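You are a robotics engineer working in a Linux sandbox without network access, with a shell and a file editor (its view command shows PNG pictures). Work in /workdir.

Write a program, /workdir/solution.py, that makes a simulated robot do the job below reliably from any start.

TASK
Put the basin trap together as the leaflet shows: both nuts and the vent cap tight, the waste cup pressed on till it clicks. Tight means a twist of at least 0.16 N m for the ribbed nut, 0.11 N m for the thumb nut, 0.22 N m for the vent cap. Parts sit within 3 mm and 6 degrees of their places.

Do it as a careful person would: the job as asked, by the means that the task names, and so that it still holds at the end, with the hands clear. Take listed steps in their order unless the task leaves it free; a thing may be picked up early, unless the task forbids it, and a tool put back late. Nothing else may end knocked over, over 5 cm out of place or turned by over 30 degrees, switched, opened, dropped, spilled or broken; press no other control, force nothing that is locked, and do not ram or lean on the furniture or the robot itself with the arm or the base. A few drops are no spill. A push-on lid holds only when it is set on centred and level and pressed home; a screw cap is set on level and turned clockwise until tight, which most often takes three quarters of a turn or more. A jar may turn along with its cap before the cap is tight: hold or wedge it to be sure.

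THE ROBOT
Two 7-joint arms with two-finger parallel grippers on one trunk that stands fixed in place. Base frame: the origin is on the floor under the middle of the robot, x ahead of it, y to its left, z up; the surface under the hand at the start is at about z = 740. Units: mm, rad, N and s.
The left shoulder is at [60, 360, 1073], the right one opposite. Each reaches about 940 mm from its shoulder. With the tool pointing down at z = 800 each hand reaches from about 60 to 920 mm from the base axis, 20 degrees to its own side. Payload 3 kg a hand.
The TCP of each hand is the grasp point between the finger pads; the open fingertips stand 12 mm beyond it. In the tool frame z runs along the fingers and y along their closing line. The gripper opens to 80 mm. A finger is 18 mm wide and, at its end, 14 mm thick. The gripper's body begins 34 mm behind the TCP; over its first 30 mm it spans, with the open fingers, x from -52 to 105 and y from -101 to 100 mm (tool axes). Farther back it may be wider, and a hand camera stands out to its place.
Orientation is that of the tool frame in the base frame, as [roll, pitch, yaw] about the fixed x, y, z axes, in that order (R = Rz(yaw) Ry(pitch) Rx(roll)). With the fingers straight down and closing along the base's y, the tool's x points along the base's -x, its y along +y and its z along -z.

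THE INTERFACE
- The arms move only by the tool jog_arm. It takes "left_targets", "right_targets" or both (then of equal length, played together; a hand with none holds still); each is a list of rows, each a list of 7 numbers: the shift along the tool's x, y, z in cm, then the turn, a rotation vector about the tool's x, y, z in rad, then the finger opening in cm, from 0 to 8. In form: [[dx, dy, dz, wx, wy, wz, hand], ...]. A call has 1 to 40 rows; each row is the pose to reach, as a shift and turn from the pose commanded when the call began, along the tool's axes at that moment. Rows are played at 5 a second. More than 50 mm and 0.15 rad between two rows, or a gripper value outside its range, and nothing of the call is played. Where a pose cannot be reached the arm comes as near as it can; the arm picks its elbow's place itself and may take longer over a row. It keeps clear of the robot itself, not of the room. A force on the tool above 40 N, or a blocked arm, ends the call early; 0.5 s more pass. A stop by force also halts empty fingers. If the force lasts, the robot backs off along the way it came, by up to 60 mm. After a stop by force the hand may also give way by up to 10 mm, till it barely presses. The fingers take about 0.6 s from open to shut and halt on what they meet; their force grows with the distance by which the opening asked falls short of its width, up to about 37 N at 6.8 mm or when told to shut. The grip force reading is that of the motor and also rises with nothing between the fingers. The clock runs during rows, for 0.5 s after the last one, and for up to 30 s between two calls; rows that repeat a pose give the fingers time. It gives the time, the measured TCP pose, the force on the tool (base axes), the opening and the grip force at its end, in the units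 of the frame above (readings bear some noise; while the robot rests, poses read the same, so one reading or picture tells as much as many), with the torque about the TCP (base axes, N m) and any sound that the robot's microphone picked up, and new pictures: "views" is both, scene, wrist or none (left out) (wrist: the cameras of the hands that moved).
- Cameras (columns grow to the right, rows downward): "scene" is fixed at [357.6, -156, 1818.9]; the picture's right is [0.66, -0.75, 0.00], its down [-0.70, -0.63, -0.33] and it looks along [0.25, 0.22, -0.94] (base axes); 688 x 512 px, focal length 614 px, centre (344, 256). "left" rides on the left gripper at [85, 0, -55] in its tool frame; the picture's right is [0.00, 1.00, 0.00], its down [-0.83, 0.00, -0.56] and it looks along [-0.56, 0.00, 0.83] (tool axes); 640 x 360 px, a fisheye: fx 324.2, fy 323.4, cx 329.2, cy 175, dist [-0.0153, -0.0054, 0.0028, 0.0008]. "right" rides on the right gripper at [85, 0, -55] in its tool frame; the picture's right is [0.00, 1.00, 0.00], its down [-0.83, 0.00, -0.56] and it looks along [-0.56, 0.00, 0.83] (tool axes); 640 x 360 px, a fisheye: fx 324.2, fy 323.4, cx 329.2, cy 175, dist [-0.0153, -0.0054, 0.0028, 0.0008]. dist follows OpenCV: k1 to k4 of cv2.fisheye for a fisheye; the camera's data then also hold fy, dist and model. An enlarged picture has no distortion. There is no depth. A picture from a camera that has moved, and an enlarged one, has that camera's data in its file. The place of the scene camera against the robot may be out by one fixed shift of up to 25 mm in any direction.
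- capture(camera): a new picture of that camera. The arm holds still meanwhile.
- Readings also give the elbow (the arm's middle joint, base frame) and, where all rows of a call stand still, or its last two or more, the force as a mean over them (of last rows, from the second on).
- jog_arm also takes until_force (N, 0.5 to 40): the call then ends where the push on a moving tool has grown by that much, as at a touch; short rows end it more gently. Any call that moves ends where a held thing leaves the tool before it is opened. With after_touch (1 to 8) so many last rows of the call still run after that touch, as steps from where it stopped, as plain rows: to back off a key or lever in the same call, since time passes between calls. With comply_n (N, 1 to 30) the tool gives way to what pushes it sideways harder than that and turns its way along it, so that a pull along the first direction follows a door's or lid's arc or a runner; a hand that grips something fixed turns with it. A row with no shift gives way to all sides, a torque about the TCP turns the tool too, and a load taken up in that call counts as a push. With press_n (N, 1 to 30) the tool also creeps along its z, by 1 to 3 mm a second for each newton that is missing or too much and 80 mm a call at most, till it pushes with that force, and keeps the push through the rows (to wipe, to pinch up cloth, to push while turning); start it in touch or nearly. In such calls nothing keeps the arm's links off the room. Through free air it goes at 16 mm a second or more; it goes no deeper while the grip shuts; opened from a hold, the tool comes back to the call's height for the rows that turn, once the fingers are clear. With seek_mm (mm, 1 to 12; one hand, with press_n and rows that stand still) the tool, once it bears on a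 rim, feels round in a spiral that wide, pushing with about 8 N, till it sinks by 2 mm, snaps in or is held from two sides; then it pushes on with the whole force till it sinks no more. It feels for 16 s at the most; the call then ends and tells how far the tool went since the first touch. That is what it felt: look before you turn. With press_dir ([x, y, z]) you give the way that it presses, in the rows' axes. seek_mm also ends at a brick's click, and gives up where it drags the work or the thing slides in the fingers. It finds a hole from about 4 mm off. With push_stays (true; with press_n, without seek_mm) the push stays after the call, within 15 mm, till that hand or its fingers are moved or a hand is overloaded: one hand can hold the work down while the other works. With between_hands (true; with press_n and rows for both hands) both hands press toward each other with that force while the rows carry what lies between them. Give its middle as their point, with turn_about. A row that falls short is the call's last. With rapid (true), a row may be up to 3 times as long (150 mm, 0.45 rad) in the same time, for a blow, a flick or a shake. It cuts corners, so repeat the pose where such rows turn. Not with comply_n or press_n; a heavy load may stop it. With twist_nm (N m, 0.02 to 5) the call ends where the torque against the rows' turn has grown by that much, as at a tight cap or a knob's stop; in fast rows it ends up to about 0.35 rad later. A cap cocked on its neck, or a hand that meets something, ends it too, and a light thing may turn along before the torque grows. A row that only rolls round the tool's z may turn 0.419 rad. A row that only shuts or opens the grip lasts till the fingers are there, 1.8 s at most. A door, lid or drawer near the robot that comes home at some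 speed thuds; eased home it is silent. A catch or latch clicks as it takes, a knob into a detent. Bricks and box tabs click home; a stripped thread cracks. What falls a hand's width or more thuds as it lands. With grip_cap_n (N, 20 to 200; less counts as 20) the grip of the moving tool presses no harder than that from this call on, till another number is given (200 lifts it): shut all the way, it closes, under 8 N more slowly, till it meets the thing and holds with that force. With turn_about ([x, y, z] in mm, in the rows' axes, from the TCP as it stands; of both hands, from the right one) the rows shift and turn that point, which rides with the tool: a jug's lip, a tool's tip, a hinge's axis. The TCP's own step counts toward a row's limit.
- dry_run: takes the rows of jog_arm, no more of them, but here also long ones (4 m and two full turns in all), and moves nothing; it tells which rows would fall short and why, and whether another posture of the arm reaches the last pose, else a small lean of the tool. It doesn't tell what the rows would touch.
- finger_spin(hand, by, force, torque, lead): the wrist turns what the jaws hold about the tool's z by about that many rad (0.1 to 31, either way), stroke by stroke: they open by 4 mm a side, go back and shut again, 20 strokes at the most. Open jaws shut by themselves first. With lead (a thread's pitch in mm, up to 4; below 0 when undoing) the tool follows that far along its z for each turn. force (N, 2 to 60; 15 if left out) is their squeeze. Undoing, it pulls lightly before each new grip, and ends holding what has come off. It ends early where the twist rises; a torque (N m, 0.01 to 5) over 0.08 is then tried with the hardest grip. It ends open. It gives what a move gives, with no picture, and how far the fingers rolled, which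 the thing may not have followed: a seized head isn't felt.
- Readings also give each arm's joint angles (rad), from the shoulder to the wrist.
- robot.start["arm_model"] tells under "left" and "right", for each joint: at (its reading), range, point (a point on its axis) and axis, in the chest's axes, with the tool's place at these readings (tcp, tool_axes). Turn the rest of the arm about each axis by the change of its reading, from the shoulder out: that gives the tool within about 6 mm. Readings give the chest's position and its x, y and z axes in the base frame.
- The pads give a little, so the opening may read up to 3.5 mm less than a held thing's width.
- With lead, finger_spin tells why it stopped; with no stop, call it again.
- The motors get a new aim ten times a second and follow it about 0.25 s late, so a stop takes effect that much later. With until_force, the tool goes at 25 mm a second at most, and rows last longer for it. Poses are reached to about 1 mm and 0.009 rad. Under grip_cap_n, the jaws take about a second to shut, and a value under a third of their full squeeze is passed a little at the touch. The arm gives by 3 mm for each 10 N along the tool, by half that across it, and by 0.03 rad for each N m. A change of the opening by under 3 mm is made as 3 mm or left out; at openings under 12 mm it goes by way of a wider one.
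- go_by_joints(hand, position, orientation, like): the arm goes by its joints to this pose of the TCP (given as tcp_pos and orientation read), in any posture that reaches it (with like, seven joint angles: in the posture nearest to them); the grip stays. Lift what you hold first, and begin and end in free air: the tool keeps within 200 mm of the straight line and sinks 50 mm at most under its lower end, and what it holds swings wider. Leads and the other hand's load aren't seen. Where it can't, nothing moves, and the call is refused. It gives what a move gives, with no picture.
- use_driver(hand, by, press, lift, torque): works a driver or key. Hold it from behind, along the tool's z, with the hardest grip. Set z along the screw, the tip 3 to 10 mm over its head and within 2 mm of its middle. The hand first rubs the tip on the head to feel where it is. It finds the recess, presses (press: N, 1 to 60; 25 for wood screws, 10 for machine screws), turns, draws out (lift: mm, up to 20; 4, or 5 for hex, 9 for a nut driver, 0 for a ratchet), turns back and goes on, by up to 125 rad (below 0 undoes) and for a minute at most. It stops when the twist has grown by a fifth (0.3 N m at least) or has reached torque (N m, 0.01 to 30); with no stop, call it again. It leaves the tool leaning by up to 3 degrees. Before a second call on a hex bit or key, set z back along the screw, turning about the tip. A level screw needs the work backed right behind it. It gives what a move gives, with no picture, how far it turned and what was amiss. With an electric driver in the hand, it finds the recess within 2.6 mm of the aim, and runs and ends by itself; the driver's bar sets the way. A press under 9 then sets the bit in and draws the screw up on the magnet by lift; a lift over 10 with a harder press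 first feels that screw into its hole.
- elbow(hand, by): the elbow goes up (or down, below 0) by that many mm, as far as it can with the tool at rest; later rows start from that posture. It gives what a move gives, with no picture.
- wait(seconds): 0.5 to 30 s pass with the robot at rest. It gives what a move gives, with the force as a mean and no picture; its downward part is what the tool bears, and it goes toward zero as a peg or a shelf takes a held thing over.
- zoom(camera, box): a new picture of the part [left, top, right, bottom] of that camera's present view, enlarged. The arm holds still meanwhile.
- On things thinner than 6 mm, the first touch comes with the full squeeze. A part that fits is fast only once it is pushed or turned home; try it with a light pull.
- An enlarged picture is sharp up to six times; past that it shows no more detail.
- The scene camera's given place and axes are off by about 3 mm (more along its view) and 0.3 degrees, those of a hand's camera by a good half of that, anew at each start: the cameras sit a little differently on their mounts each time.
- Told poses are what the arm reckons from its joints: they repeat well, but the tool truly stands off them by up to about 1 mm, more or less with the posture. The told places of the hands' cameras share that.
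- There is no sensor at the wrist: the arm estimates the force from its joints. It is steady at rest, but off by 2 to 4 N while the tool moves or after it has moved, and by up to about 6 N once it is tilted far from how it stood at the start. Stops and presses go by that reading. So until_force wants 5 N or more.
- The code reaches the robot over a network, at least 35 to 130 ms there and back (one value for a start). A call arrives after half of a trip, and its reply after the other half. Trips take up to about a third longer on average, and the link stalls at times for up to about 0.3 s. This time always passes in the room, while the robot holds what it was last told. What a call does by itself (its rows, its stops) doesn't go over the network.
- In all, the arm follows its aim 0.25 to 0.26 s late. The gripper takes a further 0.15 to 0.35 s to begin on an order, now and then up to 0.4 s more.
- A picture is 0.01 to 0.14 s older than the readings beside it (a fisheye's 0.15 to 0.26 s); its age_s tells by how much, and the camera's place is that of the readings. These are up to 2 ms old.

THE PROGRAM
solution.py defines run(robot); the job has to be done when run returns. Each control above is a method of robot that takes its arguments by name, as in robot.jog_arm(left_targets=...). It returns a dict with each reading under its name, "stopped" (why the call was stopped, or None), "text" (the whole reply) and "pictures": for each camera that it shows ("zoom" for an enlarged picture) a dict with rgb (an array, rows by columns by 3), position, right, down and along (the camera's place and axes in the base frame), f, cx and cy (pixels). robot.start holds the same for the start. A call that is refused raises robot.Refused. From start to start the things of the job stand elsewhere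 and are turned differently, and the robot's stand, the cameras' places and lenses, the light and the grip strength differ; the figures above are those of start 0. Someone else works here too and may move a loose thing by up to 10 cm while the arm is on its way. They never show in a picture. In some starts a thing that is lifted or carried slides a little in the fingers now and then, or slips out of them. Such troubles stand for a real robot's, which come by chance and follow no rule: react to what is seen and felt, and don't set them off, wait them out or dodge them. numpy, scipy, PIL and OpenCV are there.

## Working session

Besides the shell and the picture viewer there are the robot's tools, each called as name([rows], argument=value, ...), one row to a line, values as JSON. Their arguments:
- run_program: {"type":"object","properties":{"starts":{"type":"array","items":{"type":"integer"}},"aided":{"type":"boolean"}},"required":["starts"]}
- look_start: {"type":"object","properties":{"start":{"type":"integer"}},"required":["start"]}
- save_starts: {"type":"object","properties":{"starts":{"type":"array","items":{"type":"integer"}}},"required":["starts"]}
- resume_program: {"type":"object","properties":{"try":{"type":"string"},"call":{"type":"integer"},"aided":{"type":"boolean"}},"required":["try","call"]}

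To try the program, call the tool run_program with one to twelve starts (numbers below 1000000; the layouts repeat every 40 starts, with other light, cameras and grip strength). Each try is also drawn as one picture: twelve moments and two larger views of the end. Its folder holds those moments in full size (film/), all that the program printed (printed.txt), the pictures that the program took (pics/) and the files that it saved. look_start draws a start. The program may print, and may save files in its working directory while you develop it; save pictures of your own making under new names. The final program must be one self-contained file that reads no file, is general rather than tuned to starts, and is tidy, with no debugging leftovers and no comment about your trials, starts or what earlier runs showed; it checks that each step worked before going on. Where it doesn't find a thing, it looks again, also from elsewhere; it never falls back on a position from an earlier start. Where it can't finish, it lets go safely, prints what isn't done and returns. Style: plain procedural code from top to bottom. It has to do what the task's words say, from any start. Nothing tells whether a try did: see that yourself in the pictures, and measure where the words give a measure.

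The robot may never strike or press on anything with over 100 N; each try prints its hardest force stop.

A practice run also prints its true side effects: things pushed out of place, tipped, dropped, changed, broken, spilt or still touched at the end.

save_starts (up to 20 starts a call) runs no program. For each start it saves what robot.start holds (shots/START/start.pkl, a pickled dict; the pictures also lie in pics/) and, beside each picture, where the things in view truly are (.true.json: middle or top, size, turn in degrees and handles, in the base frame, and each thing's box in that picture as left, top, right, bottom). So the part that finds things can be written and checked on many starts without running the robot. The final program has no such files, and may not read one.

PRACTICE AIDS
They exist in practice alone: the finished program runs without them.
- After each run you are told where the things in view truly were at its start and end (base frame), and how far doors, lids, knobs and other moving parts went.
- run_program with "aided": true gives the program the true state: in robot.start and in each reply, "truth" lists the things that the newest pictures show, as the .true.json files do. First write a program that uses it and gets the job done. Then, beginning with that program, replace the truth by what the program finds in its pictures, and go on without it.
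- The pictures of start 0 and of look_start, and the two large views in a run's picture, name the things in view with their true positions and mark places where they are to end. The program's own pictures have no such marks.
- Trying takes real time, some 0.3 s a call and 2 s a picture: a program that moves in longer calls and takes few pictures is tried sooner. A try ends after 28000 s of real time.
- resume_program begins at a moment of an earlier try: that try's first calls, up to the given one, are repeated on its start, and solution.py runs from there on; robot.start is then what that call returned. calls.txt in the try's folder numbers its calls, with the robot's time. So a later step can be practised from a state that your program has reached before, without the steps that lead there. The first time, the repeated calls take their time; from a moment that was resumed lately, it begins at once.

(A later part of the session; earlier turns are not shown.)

```bash
cd /workdir; cat src/30_motion* src/40_survey*
```

```text
# ---------------------------------------------------------------- moving and looking

ARMS = {hand: {'bias': np.zeros(3), 'lens_shift': np.zeros(3), 'opening': 80.0, 'holds': None}
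        for hand in ('left', 'right')}
FIXTURES = {}  # trap, board and leaflet: (middle of the foot, yaw)
PARTS = {}  # the necks, and each part that has been seen and isn't held: (foot, axis)
LAST_SEEN = {}  # each part whose place is in doubt: where to look for it first
MOUNTED = []
PUSHED = []
CLICKS = []


class Trouble(Exception):
    """A step did not go as it should."""


def note(reply):
    """Keeps the readings of a reply."""
    for hand, arm in ARMS.items():
        if hand + '_tcp_pos' in reply:
            at = reply[hand + '_tcp_pos'] + arm['bias']
            if np.linalg.norm(at - arm.get('at', 0)) > 0.3:
                arm['aim'] = at
            arm['at'] = at
            arm['axes'] = Rotation.from_euler('xyz', reply[hand + '_orientation']).as_matrix()
            arm['width'] = reply[hand + '_width']
            arm['force'] = np.array(reply[hand + '_ft_force'], float)
            arm['joints'] = np.array(reply[hand + '_joint angles'], float)
    if 'snap' in str(reply.get('heard')) or 'click' in str(reply.get('heard')):
        CLICKS.append(reply['heard'])
    return reply


def read_start(robot):
    note(robot.start)
    for hand, arm in ARMS.items():
        lens = {key: value for key, value in robot.start['pictures'][hand].items() if key != 'rgb'}
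        for key in ('right', 'down', 'along'):
            lens[key] = lens[key] @ arm['axes']
        lens['position'] = (lens['position'] - arm['at']) @ arm['axes']
        model = {key: np.array(value, float) for key, value in robot.start['arm_model'][hand].items()}
        for key in ('point', 'axis', 'tcp', 'tool_axes'):
            model[key] = model[key] @ robot.start['chest axes']
        for key in ('point', 'tcp'):
            model[key] += robot.start['chest position']
        arm.update(model=model, shoulder=model['point'][0], lens=lens)


def tool_axes(yaw, lean=0.0):
    """Fingers down. At yaw 0 the camera is on the robot's side; a lean above 0 swings the fingertips away from it."""
    return turn(UP * yaw) @ np.diag([-1.0, 1.0, -1.0]) @ turn([0, -lean, 0])


def bearing(hand, at):
    """The direction in which points lie from the hand's shoulder."""
    offset = at - ARMS[hand]['shoulder']
    return np.arctan2(offset[..., 1], offset[..., 0])


def easy_yaw(hand, at):
    """The yaw of a tool over this point that has the wrist in the middle of its range."""
    model = ARMS[hand]['model']
    return bearing(hand, at) - model['axis'][6] @ model['tool_axes'][2] * model['range'][6].mean()


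def heading(hand, at, axes):
    """The tool's yaw, counted so that it runs on without a jump over the whole range of the wrist."""
    middle = easy_yaw(hand, at)
    return middle + (np.arctan2(-axes[..., 0, 1], axes[..., 1, 1]) - middle + np.pi) % (2 * np.pi) - np.pi


def poses_between(hand, start, end, step):
    """Tool poses along a straight line, so many mm apart at most. The wrist turns the way that is open to it."""
    yaw = heading(hand, *end) - heading(hand, *start)
    tip = Rotation.from_matrix(start[1].T @ turn(-UP * yaw) @ end[1]).as_rotvec()
    count = int(max(np.linalg.norm(end[0] - start[0]) / step, (abs(yaw) + np.linalg.norm(tip)) / 0.14)) + 1
    return [(start[0] + (end[0] - start[0]) * s, turn(UP * yaw * s) @ start[1] @ turn(tip * s))
            for s in np.arange(1, count + 1) / count]


def follow(robot, hand, poses, **options):
    """Takes the tool through these poses, one a row. Gives the reason if it was stopped on the way.

    Rows count from the pose last commanded (the aim), round which the measured one scatters."""
    arm = ARMS[hand]
    while poses:
        turned = np.cumsum([np.linalg.norm(a[1] - b[1]) for a, b in zip([(0, arm['axes'])] + poses, poses)])
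        count = min(np.searchsorted(turned, 4.0), 40)
        batch, poses = poses[:count], poses[count:]
        rows = [[*map(float, (at - arm['aim']) @ arm['axes'] / 10),
                 *map(float, Rotation.from_matrix(arm['axes'].T @ axes).as_rotvec()), arm['opening'] / 10]
                for at, axes in batch]
        reply = note(robot.jog_arm(**{hand + '_targets': rows}, **{key: value for key, value in options.items() if value}))
        if arm['holds'] and ('left the tool' in (reply['stopped'] or '') or arm['width'] < 0.4 * arm['holds']['width']):
            raise lost(hand)
        miss = arm['at'] - batch[-1][0]
        if reply['stopped'] or ('out of reach' in reply['text'] and np.linalg.norm(miss) > 4):
            return reply['stopped'] or 'out of reach'
        if np.linalg.norm(miss) < 2.5:
            arm['aim'] = batch[-1][0] + 0.35 * miss


def lost(hand):
    """Notes that a part has slipped out of a hand, and gives the trouble to raise."""
    arm = ARMS[hand]
    name, arm['holds'] = arm['holds']['name'], None
    LAST_SEEN[name] = arm['at']
    return Trouble(f'the {TITLE[name]} slipped out of the fingers')


def move(robot, hand, at=None, axes=None, opening=None, step=30.0, rest=0, **options):
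    """Moves the tool in a straight line by so many mm a row, then rests for some rows. Gives the reason of a stop."""
    arm = ARMS[hand]
    goal = arm['at'] if at is None else at, arm['axes'] if axes is None else axes
    if opening is not None:
        arm['opening'] = float(np.clip(opening, 0, 80))
    return follow(robot, hand, poses_between(hand, (arm['at'], arm['axes']), goal, step) + [goal] * rest, **options)


def load_pose(hand):
    """The foot and the axis of the part that a hand holds."""
    arm = ARMS[hand]
    return arm['at'] + arm['axes'] @ arm['holds']['foot'], arm['axes'] @ arm['holds']['axis']


def hand_camera(hand):
    """The data of a hand's camera where it is now."""
    arm = ARMS[hand]
    camera = dict(arm['lens'], position=arm['at'] + arm['axes'] @ (arm['lens']['position'] + arm['lens_shift']))
    for key in ('right', 'down', 'along'):
        camera[key] = arm['axes'] @ camera[key]
    return camera


def box_corners(x, y, z):
    return np.array([(a, b, c) for a in x for b in y for c in z], float)


def finger_mask(picture, at, axes, width):
    """What a hand's own fingers cover in its picture."""
    mask, gap = np.zeros(picture['rgb'].shape[:2], np.uint8), width / 2
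    pad = box_corners((-10.5, 10.5), (gap - 1.5, gap + 16), (-12, 12.5))
    shank = np.vstack([box_corners((-11, 11), (gap + 5, gap + 17), [-10]),
                       box_corners((-12, 12), (gap + 14, gap + 29), [-36])])
    for side in (-1, 1):
        for corners in (pad, shank):
            paint_hull(mask, picture, at + (corners * [1, side, 1]) @ axes.T)
    return mask


def close_up(robot, hand, points, margin):
    """An enlarged picture of these points with so many mm round them; what stands before them is marked as hidden."""
    arm, camera = ARMS[hand], hand_camera(hand)
    pixels = project(camera, points)
    border = margin * camera['f'] / np.linalg.norm(points.mean(0) - camera['position'])
    low, high = np.maximum(pixels.min(0) - border, 0), np.minimum(pixels.max(0) + border, [640, 360])
    if (high - low).min() < 12:
        raise Trouble('the place is out of view')
    picture = dict(robot.zoom(camera=hand, box=[int(v) for v in (*low, *high)])['pictures']['zoom'])
    picture['position'] = picture['position'] + arm['axes'] @ arm['lens_shift'] + arm['bias']
    picture['hidden'] = finger_mask(picture, arm['at'], arm['axes'], arm['width'])
    if points[:, 2].min() < TABLE + 40 and not arm['holds']:
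        hide_fixtures(picture, points[:, 2].max() - TABLE)
        middle, eye = points.mean(0)[:2], picture['position'][:2]
        for name, (foot, axis) in PARTS.items():
            place = middle_of(name, foot, axis)[:2]
            if np.linalg.norm(place - middle) > 15 and np.linalg.norm(place - eye) < np.linalg.norm(middle - eye):
                paint_hull(picture['hidden'], picture, hull_points(name, foot, axis))
    return picture


def stack_under(name, foot):
    """The neck and the mounted parts that share this part's place, each with the height of its foot over this one's."""
    return [(other, PARTS[other][0][2] - foot[2]) for other in ('inlet', 'vent', *MOUNTED)
            if other != name and np.linalg.norm((PARTS[other][0] - foot)[:2]) < 10]


def measure(robot, hand, name, foot, axis=UP, sideways=3.0, above=-12, **search):
    """The fit of a part or a neck to an enlarged picture."""
    holds = ARMS[hand]['holds']
    picture = close_up(robot, hand, hull_points(name, foot, axis, above), sideways + 3)
    if holds and holds['name'] != name:
        paint_hull(picture['hidden'], picture, hull_points(holds['name'], *load_pose(hand)))
    return fit_part(picture, name, foot, axis, sideways, above=above, stack=stack_under(name, foot), **search)


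# ---------------------------------------------------------------- finding things in wide pictures

# log(green / red), log(green / blue) and log(green), each less that of the table top: middles, then spreads.
COLOURS = {
    'table': ((0, 0, -0.1), (0.09, 0.08, 0.45)),
    'white': ((-0.25, -0.18, 0.3), (0.06, 0.07, 0.45)),
    'dark': ((-0.31, -0.08, -1.15), (0.11, 0.14, 0.42)),
    'wood': ((-0.47, 0.19, 0), (0.1, 0.13, 0.45)),
    'blue': ((-0.1, -0.58, -0.35), (0.16, 0.17, 0.4)),
    'red': ((-1.05, 0.08, -0.5), (0.22, 0.16, 0.4)),
    'green': ((0.3, 0.42, 0.0), (0.16, 0.15, 0.45)),
    'yellow': ((-0.43, 1.15, 0.1), (0.17, 0.36, 0.5)),
}
LOOKS = {'pipe': ('white', 'dark', 'blue'), 'washer': ('blue',), 'nut': ('white', 'dark'), 'ring': ('red',),
         'seat': ('green',), 'float': ('yellow',), 'cap': ('white', 'dark'), 'cup': ('white', 'dark', 'yellow'),
         'gasket': ('dark',), 'strainer': ('white', 'dark'), 'thumb': ('yellow',), 'cover': ('white', 'dark')}

# The things that stay on the table are told by patches seen from above: colour, height, x and y ranges, weight.
# Their x points away from the robot and their y to its left.
PATCHES = {
    'trap': [('wood', 12, (-50, 50), (-110, 110), 2), ('wood', 12, (-62, 62), (-122, 122), -1),
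             ('white', 100, (-18, 18), (-125, 62), 2), ('white', 100, (-30, 30), (-137, 74), -1)],
    'board': [('wood', 11, (-30, 30), (-145, 145), 2), ('wood', 11, (-40, 40), (-155, 155), -1),
              ('table', 11, (-30, 30), (-145, 145), -2), ('table', 11, (-40, 40), (-155, 155), 1)],
    'leaflet': [('table', 0, (-116, -96), (-210, 210), 1), ('table', 0, (-96, -76), (-210, 210), -1),
                ('white', 0, (-96, -76), (-210, 210), 0.5),
                ('table', 40, (-86, -46), (-230, 230), 1), ('table', 40, (-86, -46), (-210, 210), -1.5)],
}
# Their solid blocks: x, y and z ranges.
BLOCKS = {
    'trap': [((-50, 50), (-110, 110), (0, 12)), ((-33, 33), (-51, 51), (0, 59)), ((-20, 20), (25, 66), (0, 122)),
             ((-22, 22), (-132, -45), (76, 128)), ((-20, 20), (-66, -25), (0, 145))],
    'board': [((-30, 30), (-145, 145), (0, 17))],
    'leaflet': [((-96 + 0.5 * z, 97), (-210, 210), (z, z + 5)) for z in range(0, 265, 5)],
}
CELL = 3.0
GRID = np.stack(np.meshgrid(np.arange(240, 1200, CELL), np.arange(-760, 860, CELL), indexing='ij'), -1)
BARE = np.zeros(GRID.shape[:2], bool)  # where the table top has been seen


def placed(name, points):
    """Points of a fixture's own frame in the base frame."""
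    middle, yaw = FIXTURES[name]
    return middle + np.asarray(points, float) @ turn(UP * yaw).T


def ground(point):
    """The height of what a part would lie on at this place."""
    for name in ('trap', 'board'):
        middle, yaw = FIXTURES[name]
        x, y, z = BLOCKS[name][0]
        if (np.abs((point - middle) @ turn(UP * yaw))[:2] < [x[1], y[1]]).all():
            return TABLE + z[1]
    return TABLE


def tint_of(rgb):
    light = np.log(cv2.GaussianBlur(rgb.astype(np.float32), (0, 0), 0.6) + 10)
    return np.dstack([light[..., 1] - light[..., 0], light[..., 1] - light[..., 2], light[..., 1]])


def table_tint(rgb):
    """The tint that the green table top has in a wide picture."""
    tint = tint_of(rgb)
    greenish = (tint[..., 0] > 0.12) & (tint[..., 1] > 0.03)
    return np.median(tint[greenish] if greenish.any() else tint.reshape(-1, 3), 0)


def colour_maps(rgb, table):
    """For each colour, how likely each pixel is to be of it."""
    tint = tint_of(rgb) - table
    near = {colour: (1 + (((tint - np.float32(middle)) / np.float32(spread)) ** 2).sum(2) / 6) ** -5
            for colour, (middle, spread) in COLOURS.items()}
    total = sum(near.values()) + 1e-5
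    return {colour: m / total for colour, m in near.items()}


def colour_share(picture, table, name, fit):
    """How much of what a close picture should show of a part has the part's colour."""
    frame = swing(UP, fit.axis)
    points = SKIN[name].reshape(-1, 3)[::3]
    points = points[in_sight(points, (picture['position'] - fit.foot) @ frame, [(name, 0), *stack_under(name, fit.foot)])]
    small = cv2.resize(picture['rgb'], None, fx=0.25, fy=0.25, interpolation=cv2.INTER_AREA)
    colours = colour_maps(small, table)
    u, v = np.clip(project(picture, fit.foot + points @ frame.T) / 4, 0, np.array(small.shape[1::-1]) - 1).astype(int).T
    shown = picture['hidden'][4 * v, 4 * u] == 0
    return sum(colours[colour][v, u] for colour in LOOKS[name]) @ shown / (shown.sum() + 1)


def as_view(picture, hand_at, hand_axes, width):
    """A hand's wide picture with its colour maps; what the hand itself covers is marked as hidden."""
    view = dict(picture, colours=colour_maps(picture['rgb'], table_tint(picture['rgb'])))
    view['hidden'] = cv2.dilate(finger_mask(view, hand_at, hand_axes, width), np.ones((9, 9), np.uint8))
    view['hidden'][-36:] = 1
    view['hidden'][:, :16] = 1
    view['hidden'][:, -16:] = 1
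    return view


def from_above(views, colours, z):
    """How much of these colours the views show, on the whole, at each cell of the level z."""
    points = np.dstack([GRID, np.full(GRID.shape[:2], z)])
    total, count = 0, 0.05
    for view in views:
        levels = view.setdefault('levels', {})
        if z not in levels:
            pixels = project(view, points).astype(np.float32)
            steep = unit(view['position'] - points)[..., 2].astype(np.float32)
            levels[z] = pixels, steep ** 4 * cv2.remap(1 - view['hidden'], pixels, None, cv2.INTER_NEAREST)
        pixels, weight = levels[z]
        total = total + weight * cv2.remap(sum(view['colours'][c] for c in colours), pixels, None, cv2.INTER_LINEAR)
        count = count + weight
    return total / count


def find_fixture(views, name, allowed):
    """The foot's middle, the yaw and the fit (0 to 1) of the place among the allowed cells that suits a fixture best."""
    patches = PATCHES[name]
    maps = {(colour, z): from_above(views, [colour], TABLE + z) for colour, z, *_ in patches}
    reach = np.arange(-84, 85) * CELL
    x, y = np.meshgrid(reach, reach, indexing='ij')
    best = -1, None, None
    for yaw in np.radians(np.arange(-40, 41, 2)):
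        u, v = x * np.cos(yaw) + y * np.sin(yaw), y * np.cos(yaw) - x * np.sin(yaw)
        kernels = {key: np.zeros(x.shape, np.float32) for key in maps}
        for colour, z, (u0, u1), (v0, v1), weight in patches:
            inside = np.minimum(np.minimum(u - u0, u1 - u), np.minimum(v - v0, v1 - v))
            kernels[colour, z] += weight * np.clip(inside / CELL + 0.5, 0, 1)
        score = sum(cv2.filter2D(maps[key], -1, kernels[key], borderType=cv2.BORDER_CONSTANT) for key in maps)
        score = np.where(allowed, score / sum(np.maximum(k, 0).sum() for k in kernels.values()), -1)
        if score.max() > best[0]:
            best = float(score.max()), np.r_[GRID.reshape(-1, 2)[score.argmax()], TABLE], yaw
    return best[1], best[2], best[0]


def hide_fixtures(view, above=0.0):
    """Marks as hidden what the trap's body, the parts on it and the leaflet cover in a view, from this height upward."""
    for name in MOUNTED:
        paint_hull(view['hidden'], view, hull_points(name, *PARTS[name]))
    for name, blocks in (('trap', BLOCKS['trap'][1:]), ('leaflet', BLOCKS['leaflet'])):
        for x, y, (low, high) in blocks:
            cuts = np.linspace(*y, 7)
            for piece in zip(cuts, cuts[1:]) if high > above else ():
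                paint_hull(view['hidden'], view, placed(name, box_corners(x, piece, (max(low, above), high))))
    view['levels'] = {}


def outline_fit(views, name, foot, axis):
    """Shifts a part over the table to where its outline best bounds its colour in all views. Gives the foot and the fit."""
    rings = foot + SKIN[name] @ swing(UP, axis).T
    middle = middle_of(name, foot, axis)
    shifts = np.array([(x, y, 0) for x in range(-14, 15) for y in range(-14, 15)], float)
    total, count = np.zeros(len(shifts)), 0.15
    for view in views:
        pixels = project(view, rings)
        low, high = pixels.min((0, 1)).astype(int) - 4, pixels.max((0, 1)).astype(int) + 6
        if (low < -20).any() or (high > [660, 380]).any():
            continue
        shape = np.zeros((high - low)[::-1], np.uint8)
        cv2.polylines(shape, np.round((pixels - low) * 16).astype(np.int32), True, 1, shift=4)
        shape = cv2.morphologyEx(shape, cv2.MORPH_CLOSE, np.ones((2, 2), np.uint8), anchor=(0, 0))
        inner = (shape - 0.2 * cv2.erode(shape, np.ones((7, 7), np.uint8))).astype(np.float32)
        outer = (cv2.dilate(shape, np.ones((7, 7), np.uint8)) - shape).astype(np.float32)
        size, centre = tuple(int(n) for n in high - low + 60), tuple(float(c) for c in (low + high - 1) / 2)
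        seen = cv2.getRectSubPix(1 - view['hidden'].astype(np.float32), size, centre)
        seen[:max(0, 30 - low[1])] = 0
        colour = seen * cv2.getRectSubPix(sum(view['colours'][c] for c in LOOKS[name]), size, centre)
        sums = [cv2.matchTemplate(m, band / band.sum(), cv2.TM_CCORR) for band in (inner, outer) for m in (colour, seen)]
        u, v = np.clip(project(view, middle + shifts) - project(view, middle) + 30.5, 0, 60).astype(int).T
        inside, inside_seen, outside, outside_seen = (s[v, u] for s in sums)
        weight = (inside_seen * outside_seen) * unit(view['position'] - middle)[2] ** 2
        total += weight * (inside / (inside_seen + 0.01) - outside / (outside_seen + 0.01))
        count = count + weight
    best = np.argmax(total / count)
    return foot + shifts[best], float((total / count)[best])


def likely_places(views, name):
    """Places on the table where a spot of the part's colour and size stands out."""
    r = np.hypot(*np.mgrid[-16:17, -16:17]) * CELL
    spot = (r <= RADIUS[name]) & (r >= (BORE[name] if name in RINGS else 0))
    halo = (r <= RADIUS[name] + 15) & ~spot
    spots = cv2.filter2D(from_above(views, LOOKS[name], TABLE + 18), -1, spot / spot.sum() - halo / halo.sum())
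    on_table = cv2.GaussianBlur(from_above(views, ('table', 'wood'), TABLE), (0, 0), 35 / CELL) > 0.25
    peaks = np.flatnonzero((spots == cv2.dilate(spots, np.ones((11, 11), np.uint8))) & (spots > 0.08) & on_table)
    places = [GRID.reshape(-1, 2)[k] for k in peaks[np.argsort(-spots.ravel()[peaks])][:14]]
    return [np.r_[place, ground(np.r_[place, 0])] for place in places]


def find_parts(views, names):
    """Shares the spots in the views out among these parts. Gives foot, axis and fit of each part that gets one."""
    places, found = [], {}
    for row, name in enumerate(names):
        for place in likely_places(views, name):
            foot, fit = outline_fit(views, name, place, UP)
            column = next((k for k, other in enumerate(places) if np.linalg.norm((other - foot)[:2]) < 19), len(places))
            if name in PARTS and fit > 0.3 and np.linalg.norm(PARTS[name][0] - foot) < 12:
                fit += 0.15
            if fit > 0.3 and fit > found.get((row, column), (0, 0, 0))[2]:
                found[row, column] = foot, UP, fit
                places += [foot] * (column == len(places))
    fits = np.zeros((len(names), len(places)))
    for key, (foot, axis, fit) in found.items():
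        fits[key] = fit
    return {names[key[0]]: found[key] for key in zip(*linear_sum_assignment(-fits ** 2)) if key in found}


def likely_poses(views, name):
    """For each spot of the views that may be this part, standing or fallen, its poses there; the likeliest come first."""
    axes = [leaning(tilt, towards) for tilt in set(RESTS[name][:45 if name in RINGS else None])
            for towards in (np.radians(np.arange(0, 360, 30)) if np.sin(tilt) > 0.1 else [0])]
    others = [middle_of(other, *PARTS[other]) for other in STEPS if other in PARTS and other not in LAST_SEEN]
    spots = []
    for place in likely_places(views, name):
        if all(np.linalg.norm((place - other)[:2]) > 19 for other in others):
            poses = []
            for axis in axes:
                foot, fit = outline_fit(views, name, laid(name, place, axis), axis)
                foot, fit = outline_fit(views, name, foot, axis) if fit > 0.2 else (foot, fit)
                if all(np.linalg.norm((middle_of(name, foot, axis) - other)[:2]) > 19 for other in others):
                    poses.append((foot, axis, fit))
            spots.append(sorted(poses, key=lambda pose: -pose[2]))
    return sorted((poses for poses in spots if poses and poses[0][2] > 0.25), key=lambda poses: -poses[0][2])
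```

```bash
cd /workdir; cat src/50_reach* src/60_look* src/65_search*
```

```text
# ---------------------------------------------------------------- reach and clearance

def chain(hand, joints):
    """For rows of joint angles: the points and the directions of the joints' axes, and the tool's place and axes."""
    model = ARMS[hand]['model']
    spin, shift = np.tile(np.eye(3), (len(joints), 1, 1)), np.zeros((len(joints), 3))
    points, directions = [], []
    for k in range(7):
        points.append(spin @ model['point'][k] + shift)
        directions.append(spin @ model['axis'][k])
        spin = turn(directions[k] * (joints[:, k] - model['at'][k])[:, None]) @ spin
        shift = points[k] - spin @ model['point'][k]
    return np.stack(points, 1), np.stack(directions, 1), spin @ model['tcp'] + shift, spin @ model['tool_axes'].T


def solve_joints(hand, ats, axes, joints):
    """Joint angles for tool poses, sought from the given ones, and how far each set stays from the joints' ends."""
    low, high = ARMS[hand]['model']['range'].T
    for damping in np.geomspace(100, 3, 30):
        points, directions, at, frames = chain(hand, joints)
        miss = np.c_[ats - at, 300 * Rotation.from_matrix(axes @ frames.transpose(0, 2, 1)).as_rotvec()]
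        rates = np.concatenate([np.cross(directions, at[:, None] - points), 300 * directions], 2)
        step = rates @ np.linalg.solve(rates.transpose(0, 2, 1) @ rates + damping ** 2 * np.eye(6), miss[..., None])
        joints = np.clip(joints + np.clip(step[..., 0], -0.4, 0.4), low, high)
    leeway = np.minimum(joints - low, high - joints).min(1)
    return joints, np.where(np.linalg.norm(miss, axis=1) < 0.5, leeway, -1)


def box_skin(x, y, z, step):
    """Points on the faces of a box."""
    sides = [np.linspace(a, b, int(np.ceil((b - a) / step)) + 1) for a, b in (x, y, z)]
    grid = np.stack(np.meshgrid(*sides), -1).reshape(-1, 3)
    return grid[((grid == grid.min(0)) | (grid == grid.max(0))).any(1)]


# The gripper's body, its camera and the last two links in the tool frame, and the lower half of a ball.
HAND = np.vstack([*[box_skin((-x, x), (-101, 101), (z, z), 11)
                    for x, z in zip(np.linspace(21, 30, 6), np.linspace(-33, -100, 6))],
                  box_skin((-52, -26), (-17, 17), (-90, -49), 12), box_skin((26, 76), (-14, 14), (-95, -60), 14),
                  [88, 0, -57] + box_skin((-13, 13), (-13, 13), (-13, 13), 9) @ turn([0, 0.59, 0]),
                  box_skin((-33, 33), (44, 92), (-157, -106), 16), box_skin((-12, 12), (-101, -44), (-150, -106), 16),
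                  *[circle(45 if z > -160 else 49, z, 24) for z in range(-106, -300, -24)]])
BALL = np.vstack([circle(np.sin(a), -np.cos(a), int(3 + 22 * np.sin(a))) for a in np.arange(0.1, 1.6, 0.28)])
# The forearm as balls: how far back from the wrist, how far toward the robot's middle, and the radius.
FOREARM = np.array([(0, -5, 58), (0, 40, 56), (0, 80, 56), (50, 85, 46), (95, 80, 40), (140, 70, 40), (190, 50, 46),
                    (240, 20, 58), (290, 0, 62), (340, 0, 64), (390, 0, 70)])
# The angle of the elbow at which the arm is longest.
STRAIGHT = 0.48


def tool_points(opening, holds=None):
    """Points all over the hand, its fingers and what they hold, in the tool frame."""
    gap = opening / 2
    finger = np.vstack([box_skin((-9, 9), (gap, gap + 15), (-12, 12), 5),
                        box_skin((-11, 11), (gap + 5, gap + 28), (-34, -22), 8)])
    load = [hull_points(holds['name'], holds['foot'], holds['axis'])] if holds else []
    return np.vstack([HAND, finger, finger * [1, -1, 1], *load])


def arm_points(hand, joints, tool):
    """Points all over the tool and under the forearm, for rows of joint angles."""
    points, directions, at, axes = chain(hand, joints)
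    sign = np.sign(ARMS[hand]['shoulder'][1])
    middles = points[:, 4:5] + sign * FOREARM[:, :2] @ (directions[:, 4:6] * [[1], [-1]])
    balls = middles[:, :, None] + FOREARM[:, 2, None, None] * BALL
    return np.concatenate([at[:, None] + tool @ axes.transpose(0, 2, 1), balls.reshape(len(joints), -1, 3)], 1)


def within_reach(hand, ats, axes):
    """Places of the tool, drawn in where the arm would be fully stretched, and how many mm it is short of that."""
    model = ARMS[hand]['model']
    shoulder, elbow, wrist = model['point'][[0, 3, 5]]
    offset, pointing = model['tool_axes'] @ (model['tcp'] - wrist), axes[..., 2]
    line = ats - offset[2] * pointing - shoulder
    line -= np.hypot(*offset[:2]) * unit(line - pointing * (line * pointing).sum(-1, keepdims=True))
    spare = np.linalg.norm(elbow - shoulder) + np.linalg.norm(wrist - elbow) - np.linalg.norm(line, axis=-1)
    return ats + unit(line * [1, 1, 0]) * 1.1 * np.minimum(spare - 3, 0)[..., None], spare


def elbow_up(hand, ats, axes):
    """The arm's usual posture for tool poses, and how far it stays from the joints' ends."""
    model = ARMS[hand]['model']
    roll = model['axis'][6] @ model['tool_axes'][2]
    seeds = np.tile([0, 0.5, 0, 1.7, 0, 0.94, 0], (len(ats), 1))
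    seeds[:, 0] = bearing(hand, ats) * model['axis'][0][2]
    seeds[:, 6] = (bearing(hand, ats) - heading(hand, ats, axes)) * roll
    return solve_joints(hand, within_reach(hand, ats, axes)[0], axes, seeds)


def cells_of(points):
    """The rows and columns of the grid that lie under these points."""
    cells = np.clip(np.round((points[..., :2] - GRID[0, 0]) / CELL), 0, np.array(GRID.shape[:2]) - 1).astype(np.int32)
    return cells[..., 0], cells[..., 1]


def heights(parts, skip=()):
    """The height of the fixtures and of these parts at each cell."""
    solids = [placed(name, box_corners(*block)) for name in FIXTURES if name not in skip for block in BLOCKS[name]]
    for name, (foot, axis) in parts.items():
        rims = hull_points(name, foot, axis).reshape(-1, 20, 3)
        solids += [] if name in skip else list(np.concatenate([rims, np.roll(rims, 1, 0)], 1))
    field = np.full(GRID.shape[:2], TABLE, np.float32)
    for points in sorted(solids, key=lambda solid: solid[:, 2].max()):
        cv2.fillConvexPoly(field, cv2.convexHull(np.stack(cells_of(points)[::-1], 1)), float(points[:, 2].max()))
    return field


def widened(field, margin):
    size = 2 * round(margin / CELL) + 1
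    return cv2.dilate(field, cv2.getStructuringElement(cv2.MORPH_ELLIPSE, (size, size)))


def room(points, field, floor):
    """How many mm, up to 21, each set of points keeps from all that stands out of the floor; -1 if it meets something."""
    cells, kept = cells_of(points), np.full(len(points), -1.0)
    for margin in (0, 3, 6, 9, 15, 21):
        tops = widened(field, margin)[cells]
        kept[(points[..., 2] >= np.where(tops > floor + 0.5, tops + min(margin, 9), floor)).all(1)] = margin
    return kept


def share_in_view(hand, ats, axes, points, field):
    """For each of these tool poses, the share of the points that the hand's camera sees over what stands about."""
    eyes = ats + axes @ ARMS[hand]['lens']['position']
    rays = points + (eyes[:, None, None] - points) * np.linspace(0.08, 0.8, 16)[:, None, None]
    return (rays[..., 2] > field[cells_of(rays)]).all(1).mean(1)


def ease(hand, ats, axes, tool, field, floor, least_spare=4.0):
    """How well the arm stands at each of these tool poses; below 0 it can't, or it comes too near something."""
    (joints, leeway), spare = elbow_up(hand, ats, axes), within_reach(hand, ats, axes)[1]
    kept = room(arm_points(hand, joints, tool), field, floor)
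    twist = np.abs(heading(hand, ats, axes) - easy_yaw(hand, ats))
    merit = 10 + np.sqrt(np.clip(kept, 0, 15)) * 2 + np.sqrt(np.clip(spare, 0, 64)) - 0.4 * twist ** 2
    return np.where((kept >= 3) & (spare > least_spare) & (leeway > 0.03) & (twist < 2.55), merit, -1)


Pose = namedtuple('Pose', 'hand at axes ease')


def easiest(poses):
    """The easiest of these poses; None if the arm can take none of them."""
    return max((pose for pose in poses if pose.ease >= 0), key=lambda pose: pose.ease, default=None)


def poses_over(hand, at, tool, field, floor, least_spare, aside=0.0):
    """The choices of holding the tool straight down at a place, or so far from it along the tool's y, all round."""
    frames = np.array([tool_axes(easy_yaw(hand, at) + yaw) for yaw in np.linspace(-2.2, 2.2, 23)])
    ats = at + aside * frames[..., 1]
    return [Pose(hand, *choice) for choice in zip(ats, frames, ease(hand, ats, frames, tool, field, floor, least_spare))]


def resting_pose(hand):
    shoulder = ARMS[hand]['shoulder']
    return shoulder + [290, 70 * np.sign(shoulder[1]), 50], tool_axes(0)


def go_by_joints(robot, hand, at, axes, joints):
    """Takes a hand to a pose in the posture nearest to these joint angles. Tells whether the robot found a way."""
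    position, orientation = (at - ARMS[hand]['bias']).tolist(), Rotation.from_matrix(axes).as_euler('xyz').tolist()
    try:
        note(robot.go_by_joints(hand=hand, position=position, orientation=orientation, like=joints.tolist()))
    except robot.Refused:
        return False
    return True


def raise_elbow(robot, hand):
    """The elbow drifts sideways as the wrist turns. This brings it back up, where it is clear of the room."""
    joints = ARMS[hand]['joints']
    shoulder, elbow, wrist = chain(hand, joints[None])[0][0, [0, 3, 5]]
    drift = angle_between(unit(np.cross(wrist - shoulder, elbow - shoulder)), unit(np.cross(wrist - shoulder, UP)))
    if drift > 0.3 and joints[3] > STRAIGHT:
        note(robot.elbow(hand=hand, by=200))


def bend_elbow(robot, hand):
    """An arm that is stretched past straight doesn't find back by itself. This bends it and draws the hand in a little."""
    arm = ARMS[hand]
    if arm['joints'][3] < STRAIGHT:
        at, seed = arm['at'] + 25 * unit(arm['shoulder'] - arm['at']) + UP * 10, arm['joints'].copy()
        seed[3] = 2 * STRAIGHT
        go_by_joints(robot, hand, at, arm['axes'], solve_joints(hand, at[None], arm['axes'][None], seed[None])[0][0])


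def park(robot, hand):
    """Takes a hand up and to its own side, with the arm in its usual posture."""
    at, axes = resting_pose(hand)
    joints = elbow_up(hand, at[None], axes[None])[0][0]
    if np.linalg.norm(ARMS[hand]['at'] - at) > 70:
        pass_over(robot, hand, at, axes)
        if np.abs(ARMS[hand]['joints'] - joints).max() > 0.25:
            go_by_joints(robot, hand, at, axes, joints)


def travel(robot, hand, at, axes, opening=None):
    """Takes a hand to a pose, with the other one out of the way."""
    for other in ARMS:
        if other != hand and 'steadies' not in ARMS[other]:
            park(robot, other)
    pass_over(robot, hand, at, axes, opening)


def pass_over(robot, hand, at, axes, opening=None):
    """Takes a hand to a pose, or as near as it reaches, along a path that rises over whatever stands between.

    A part is carried no higher than need be."""
    arm = ARMS[hand]
    poses = [(arm['at'], arm['axes'])] + poses_between(hand, (arm['at'], arm['axes']), (at, axes), 25)
    ats, frames = (np.array(column) for column in zip(*poses))
    if arm['holds']:
        ats[1:-1, 2] = ats[:, 2].min()
    tool = np.vstack([tool_points(width, arm['holds']) for width in {arm['width'], opening or arm['width']}])
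    points = arm_points(hand, elbow_up(hand, ats, frames)[0], tool)
    levels = ats[:, 2] + np.maximum(widened(heights(PARTS), 27)[cells_of(points)] + 15 - points[..., 2], 0).max(1)
    index = np.arange(len(levels))
    levels = (levels - 36 * np.maximum(np.abs(index[:, None] - index) - 1, 0)).max(1)
    ats[:, 2] = np.minimum(np.maximum.accumulate(levels), np.maximum.accumulate(levels[::-1])[::-1])
    path = list(zip(within_reach(hand, ats, frames)[0], frames))
    at = within_reach(hand, at, axes)[0]
    stopped = ats[0, 2] > arm['at'][2] + 2 and move(robot, hand, *path[0])
    arm['opening'] = arm['opening'] if opening is None else opening
    path = [(arm['at'], arm['axes']), *path[1:]]
    rows = [pose for start, end in zip(path, path[1:]) for pose in poses_between(hand, start, end, 45)] + path[-1:]
    stopped = stopped or follow(robot, hand, rows + poses_between(hand, path[-1], (at, axes), 15) + [(at, axes)] * 3)
    if stopped:
        bend_elbow(robot, hand)
        raise Trouble(f'the {hand} hand did not get through: {stopped}')
    raise_elbow(robot, hand)


# ---------------------------------------------------------------- looking over the table

def look_at(robot, spots):
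    """Wide views of these spots of the table, each by the hand on its side."""
    views = []
    for x, y in sorted(spots, key=lambda spot: (spot[1] < 0, spot)):
        hand = 'right' if y < 0 else 'left'
        arm = ARMS[hand]
        offset = np.array([max(x - 50, 340), np.clip(y, -560, 600)]) - arm['shoulder'][:2]
        at = np.r_[arm['shoulder'][:2] + offset * min(1, 700 / np.linalg.norm(offset)), 1100]
        travel(robot, hand, at, tool_axes(0, np.arctan2(x - at[0] + 60, 450) - 0.59), 80)
        picture = robot.capture(camera=hand)['pictures'][hand]
        arm.setdefault('table tint', table_tint(picture['rgb']))
        picture = dict(picture, position=picture['position'] + arm['axes'] @ arm['lens_shift'] + arm['bias'])
        views.append(as_view(picture, arm['at'], arm['axes'], arm['width']))
    return views


def table_spots(rows, columns):
    """Spots of the table, given from the trap."""
    middle = FIXTURES['trap'][0]
    return [(middle[0] + x, middle[1] + y) for x in rows for y in columns]


def note_parts(views):
    """Brings the places of the loose parts up to date with what these views show. Those that have moved are in doubt."""
    for view in views:
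        hide_fixtures(view)
    shown = from_above(views, COLOURS, TABLE) > 0.85
    names = [name for name in STEPS if name not in MOUNTED and (name not in PARTS or shown[cells_of(PARTS[name][0])])]
    found = find_parts(views, names)
    for name in names:
        if name in PARTS and (name not in found or np.linalg.norm(found[name][0] - PARTS[name][0]) > 12):
            LAST_SEEN[name] = (found.get(name) or PARTS[name])[0]
        if name in found and (name in LAST_SEEN or name not in PARTS):
            PARTS[name] = found[name][:2]


def survey(robot):
    """Finds the trap, the board, the leaflet and the parts."""
    views = []
    for spots in ([(x, y) for x in (550, 770) for y in (-170, 170)],
                  [(x, y) for x in (430, 660, 900) for y in (-330, 0, 330)]):
        views += look_at(robot, spots)
        middle, yaw, fit = find_fixture(views, 'trap', True)
        if fit > 0.35:
            break
    else:
        raise Trouble('the trap is not to be seen')
    FIXTURES['trap'] = middle, yaw
    distance = np.linalg.norm(GRID - middle[:2], axis=-1)
    for rows, columns in (((-90, 130), (-400, 450)), ((-170, 40, 250), (-300, 0, 300, 560))):
        views += look_at(robot, table_spots(rows, columns))
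        FIXTURES['trap'] = find_fixture(views, 'trap', distance < 40)[:2]
        FIXTURES['board'] = find_fixture(views, 'board', distance > 150)[:2]
        FIXTURES['leaflet'] = find_fixture(views, 'leaflet', (GRID[..., 0] > middle[0] + 120) & (distance < 550))[:2]
        note_parts(views)
        LAST_SEEN.clear()
        if all(name in PARTS for name in STEPS):
            break
    BARE[:] = from_above(views, ['table'], TABLE) > 0.6
    for name in STEPS:
        if name not in PARTS:
            LAST_SEEN[name] = middle
    PARTS['inlet'], PARTS['vent'] = ((rim, UP) for rim in placed('trap', [(0, 45, 125), (0, -45, 145)]))


def calibrate(robot, hand):
    """Finds how a hand's camera sits on its mount, by looking at one thing from three sides."""
    arm = ARMS[hand]
    for name in sorted(PARTS, key=lambda name: (name in STEPS, np.linalg.norm(PARTS[name][0] - arm['shoulder']))):
        foot = PARTS[name][0]
        at = foot + UP * (HEIGHT[name] + 55)
        frames = np.array([tool_axes(easy_yaw(hand, at) + yaw) for yaw in (1.7, 0, -1.7)])
        if name in RINGS or ease(hand, np.tile(at, (3, 1)), frames, tool_points(80), heights(PARTS), TABLE).min() < 0:
            continue
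        sights = []
        for axes in frames:
            travel(robot, hand, at, axes, 80)
            sights.append((arm['axes'], measure(robot, hand, name, foot, sideways=9, depth=7, above=-10)))
        rows = np.vstack([np.c_[np.eye(2), -axes[:2, :2]] for axes, fit in sights])
        seen = np.array([fit.foot for axes, fit in sights])
        answer = np.linalg.lstsq(rows, seen[:, :2].ravel(), rcond=None)[0]
        if min(fit.share for axes, fit in sights) > 0.7 and np.abs(rows @ answer - seen[:, :2].ravel()).max() < 0.7:
            arm['lens_shift'] = np.r_[answer[2:], seen[:, 2].mean() - foot[2]]
            return
    raise Trouble(f'the {hand} camera could not be set right')


def viewpoints(name, foot, axis=UP):
    """The easiest pose of each hand over a place from which it sees a part there, the easier one first."""
    at, field = middle_of(name, foot, axis), heights(PARTS)
    at[2] = max(hull_points(name, foot, axis)[:, 2].max() + 45, widened(field, 30)[cells_of(at)] - 15)
    poses = [easiest(poses_over(hand, at, tool_points(80), field, TABLE, -20)) for hand in ARMS]
    return {pose.hand: pose for pose in sorted(filter(None, poses), key=lambda pose: -pose.ease)}


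def measure_necks(robot):
    """Measures the necks with each hand that gets over them, and makes the hands agree on where they are."""
    measured = []
    for hand, arm in ARMS.items():
        for neck in sorted(('inlet', 'vent'), key=lambda neck: neck not in measured):
            pose = viewpoints(neck, PARTS[neck][0]).get(hand)
            if not pose or (neck in measured and arm['bias'].any()):
                continue
            travel(robot, hand, pose.at, pose.axes, 80)
            fit = measure(robot, hand, neck, PARTS[neck][0], sideways=9, depth=2)
            if fit.share < 0.7:
                raise Trouble(f'the {TITLE[neck]} is not where it seemed to be')
            off = (fit.foot - PARTS[neck][0]) * [1, 1, 0]
            if neck in measured:
                arm.update(bias=-off, at=arm['at'] - off, aim=arm['aim'] - off)
            else:
                PARTS[neck] = PARTS[neck][0] + off, UP
                measured.append(neck)
    if len(measured) < 2:
        raise Trouble('the trap is out of reach')
    middle, across = (PARTS['inlet'][0] + PARTS['vent'][0]) / 2, PARTS['inlet'][0] - PARTS['vent'][0]
    FIXTURES['trap'] = np.r_[middle[:2], TABLE], np.arctan2(-across[0], across[1])


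# ---------------------------------------------------------------- looking for a part that has gone astray

def forget(name):
    """Notes that a part isn't where it was thought to be, and gives the trouble to raise."""
    foot, axis = PARTS.pop(name)
    LAST_SEEN[name] = middle_of(name, foot, axis)
    return Trouble(f'the {TITLE[name]} is not where it should be')


def examine(robot, hand, name, guesses):
    """The fit that a close picture bears out best, starting from these guesses at a part's foot and axis; None if none."""
    picture = close_up(robot, hand, np.vstack([hull_points(name, *guess) for guess in guesses]), 12)
    fits = [fit_part(picture, name, foot, axis, 8, 5, tilt, -99, stack_under(name, foot))
            for foot, axis in guesses for tilt in ((0, 0.3) if level(axis) else (0.3,))]
    for fit in sorted(fits, key=lambda fit: -fit.support):
        if (fit.share > 0.72 and hull_points(name, fit.foot, fit.axis)[:, 2].min() > TABLE - 5
                and colour_share(picture, ARMS[hand]['table tint'], name, fit) > 0.35):
            return fit


def found(name, fit):
    foot, axis = fit.foot, fit.axis
    if name in RINGS and axis[2] < 0:
        foot, axis = foot + axis * HEIGHT[name], -axis
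    PARTS[name] = foot, axis
    LAST_SEEN.pop(name)


def find_on_neck(robot, name):
    """Looks for a part on its neck, from where it belongs up to where it may have caught."""
    step = STEPS[name]
    rim = PARTS[step.neck][0]
    guesses = [(rim + UP * z, UP) for z in np.arange(step.home, max(step.set_on, step.home) + 12, 8)]
    if name in RINGS:
        for towards in np.radians(np.arange(0, 360, 45)):
            axis = leaning(0.45, towards)
            guesses.append((rim + UP * (step.set_on - 5) + 2 * axis * [1, 1, 0], axis))
    for pose in viewpoints(name, rim + UP * step.set_on).values():
        travel(robot, pose.hand, pose.at, pose.axes, 80)
        fit = examine(robot, pose.hand, name, guesses)
        if fit:
            return fit


def best_view(name, foot, axis):
    """The pose from which a hand sees most of a loose part, from as near as may be; None if no hand gets over it."""
    points, field, poses = hull_points(name, foot, axis), heights(PARTS), []
    for hand in ARMS:
        for rise in (45, 85, 125, 165):
            at = np.r_[middle_of(name, foot, axis)[:2], points[:, 2].max() + rise]
            for pose in (pose for pose in poses_over(hand, at, tool_points(80), field, TABLE, -20) if pose.ease >= 0):
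                share = share_in_view(hand, pose.at[None], pose.axes[None], points, field)[0]
                poses.append(pose._replace(ease=pose.ease + 30 * share + (165 - rise) / 10))
    return easiest(poses)


def find_on_table(robot, name, spots):
    """Looks for a part, standing or fallen, in wide views of these spots, and then closely where it seems to be."""
    views = look_at(robot, spots)
    note_parts(views)
    PARTS.pop(name, None)
    for poses in likely_poses(views, name)[:3]:
        guesses = [(foot, axis) for k, (foot, axis, fit) in enumerate(poses) if k < 3 or level(axis)]
        guesses += [(foot + axis * HEIGHT[name], -axis) for foot, axis in guesses if not level(axis)]
        pose = best_view(name, *guesses[0])
        if pose:
            travel(robot, pose.hand, pose.at, pose.axes, 80)
            fit = examine(robot, pose.hand, name, guesses)
            if fit:
                middle = middle_of(name, fit.foot, fit.axis)
                rests = laid(name, np.r_[middle[:2], ground(middle)], fit.axis)
                return fit._replace(foot=rests) if abs(rests[2] - fit.foot[2]) < 3 else fit


def search(robot, name):
    """Looks for a part where it was last seen, then all over the table, each time from other places."""
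    x, y = place = LAST_SEEN[name][:2]
    shift = CHANCE.uniform(-70, 70, 2)
    PARTS.pop(name, None)
    at_neck = np.linalg.norm(place - PARTS[STEPS[name].neck][0][:2]) < 60 and all(n in MOUNTED for n in steps_before(name))
    fit = (at_neck and find_on_neck(robot, name)
           or find_on_table(robot, name, [(x - 70, y - 70), (x - 70, y + 70), (x + 110, y)])
           or find_on_table(robot, name, table_spots(shift[0] + [-120, 110], shift[1] + [-500, -170, 170, 500])))
    if not fit:
        raise Trouble(f'the {TITLE[name]} is not to be seen')
    found(name, fit)
```

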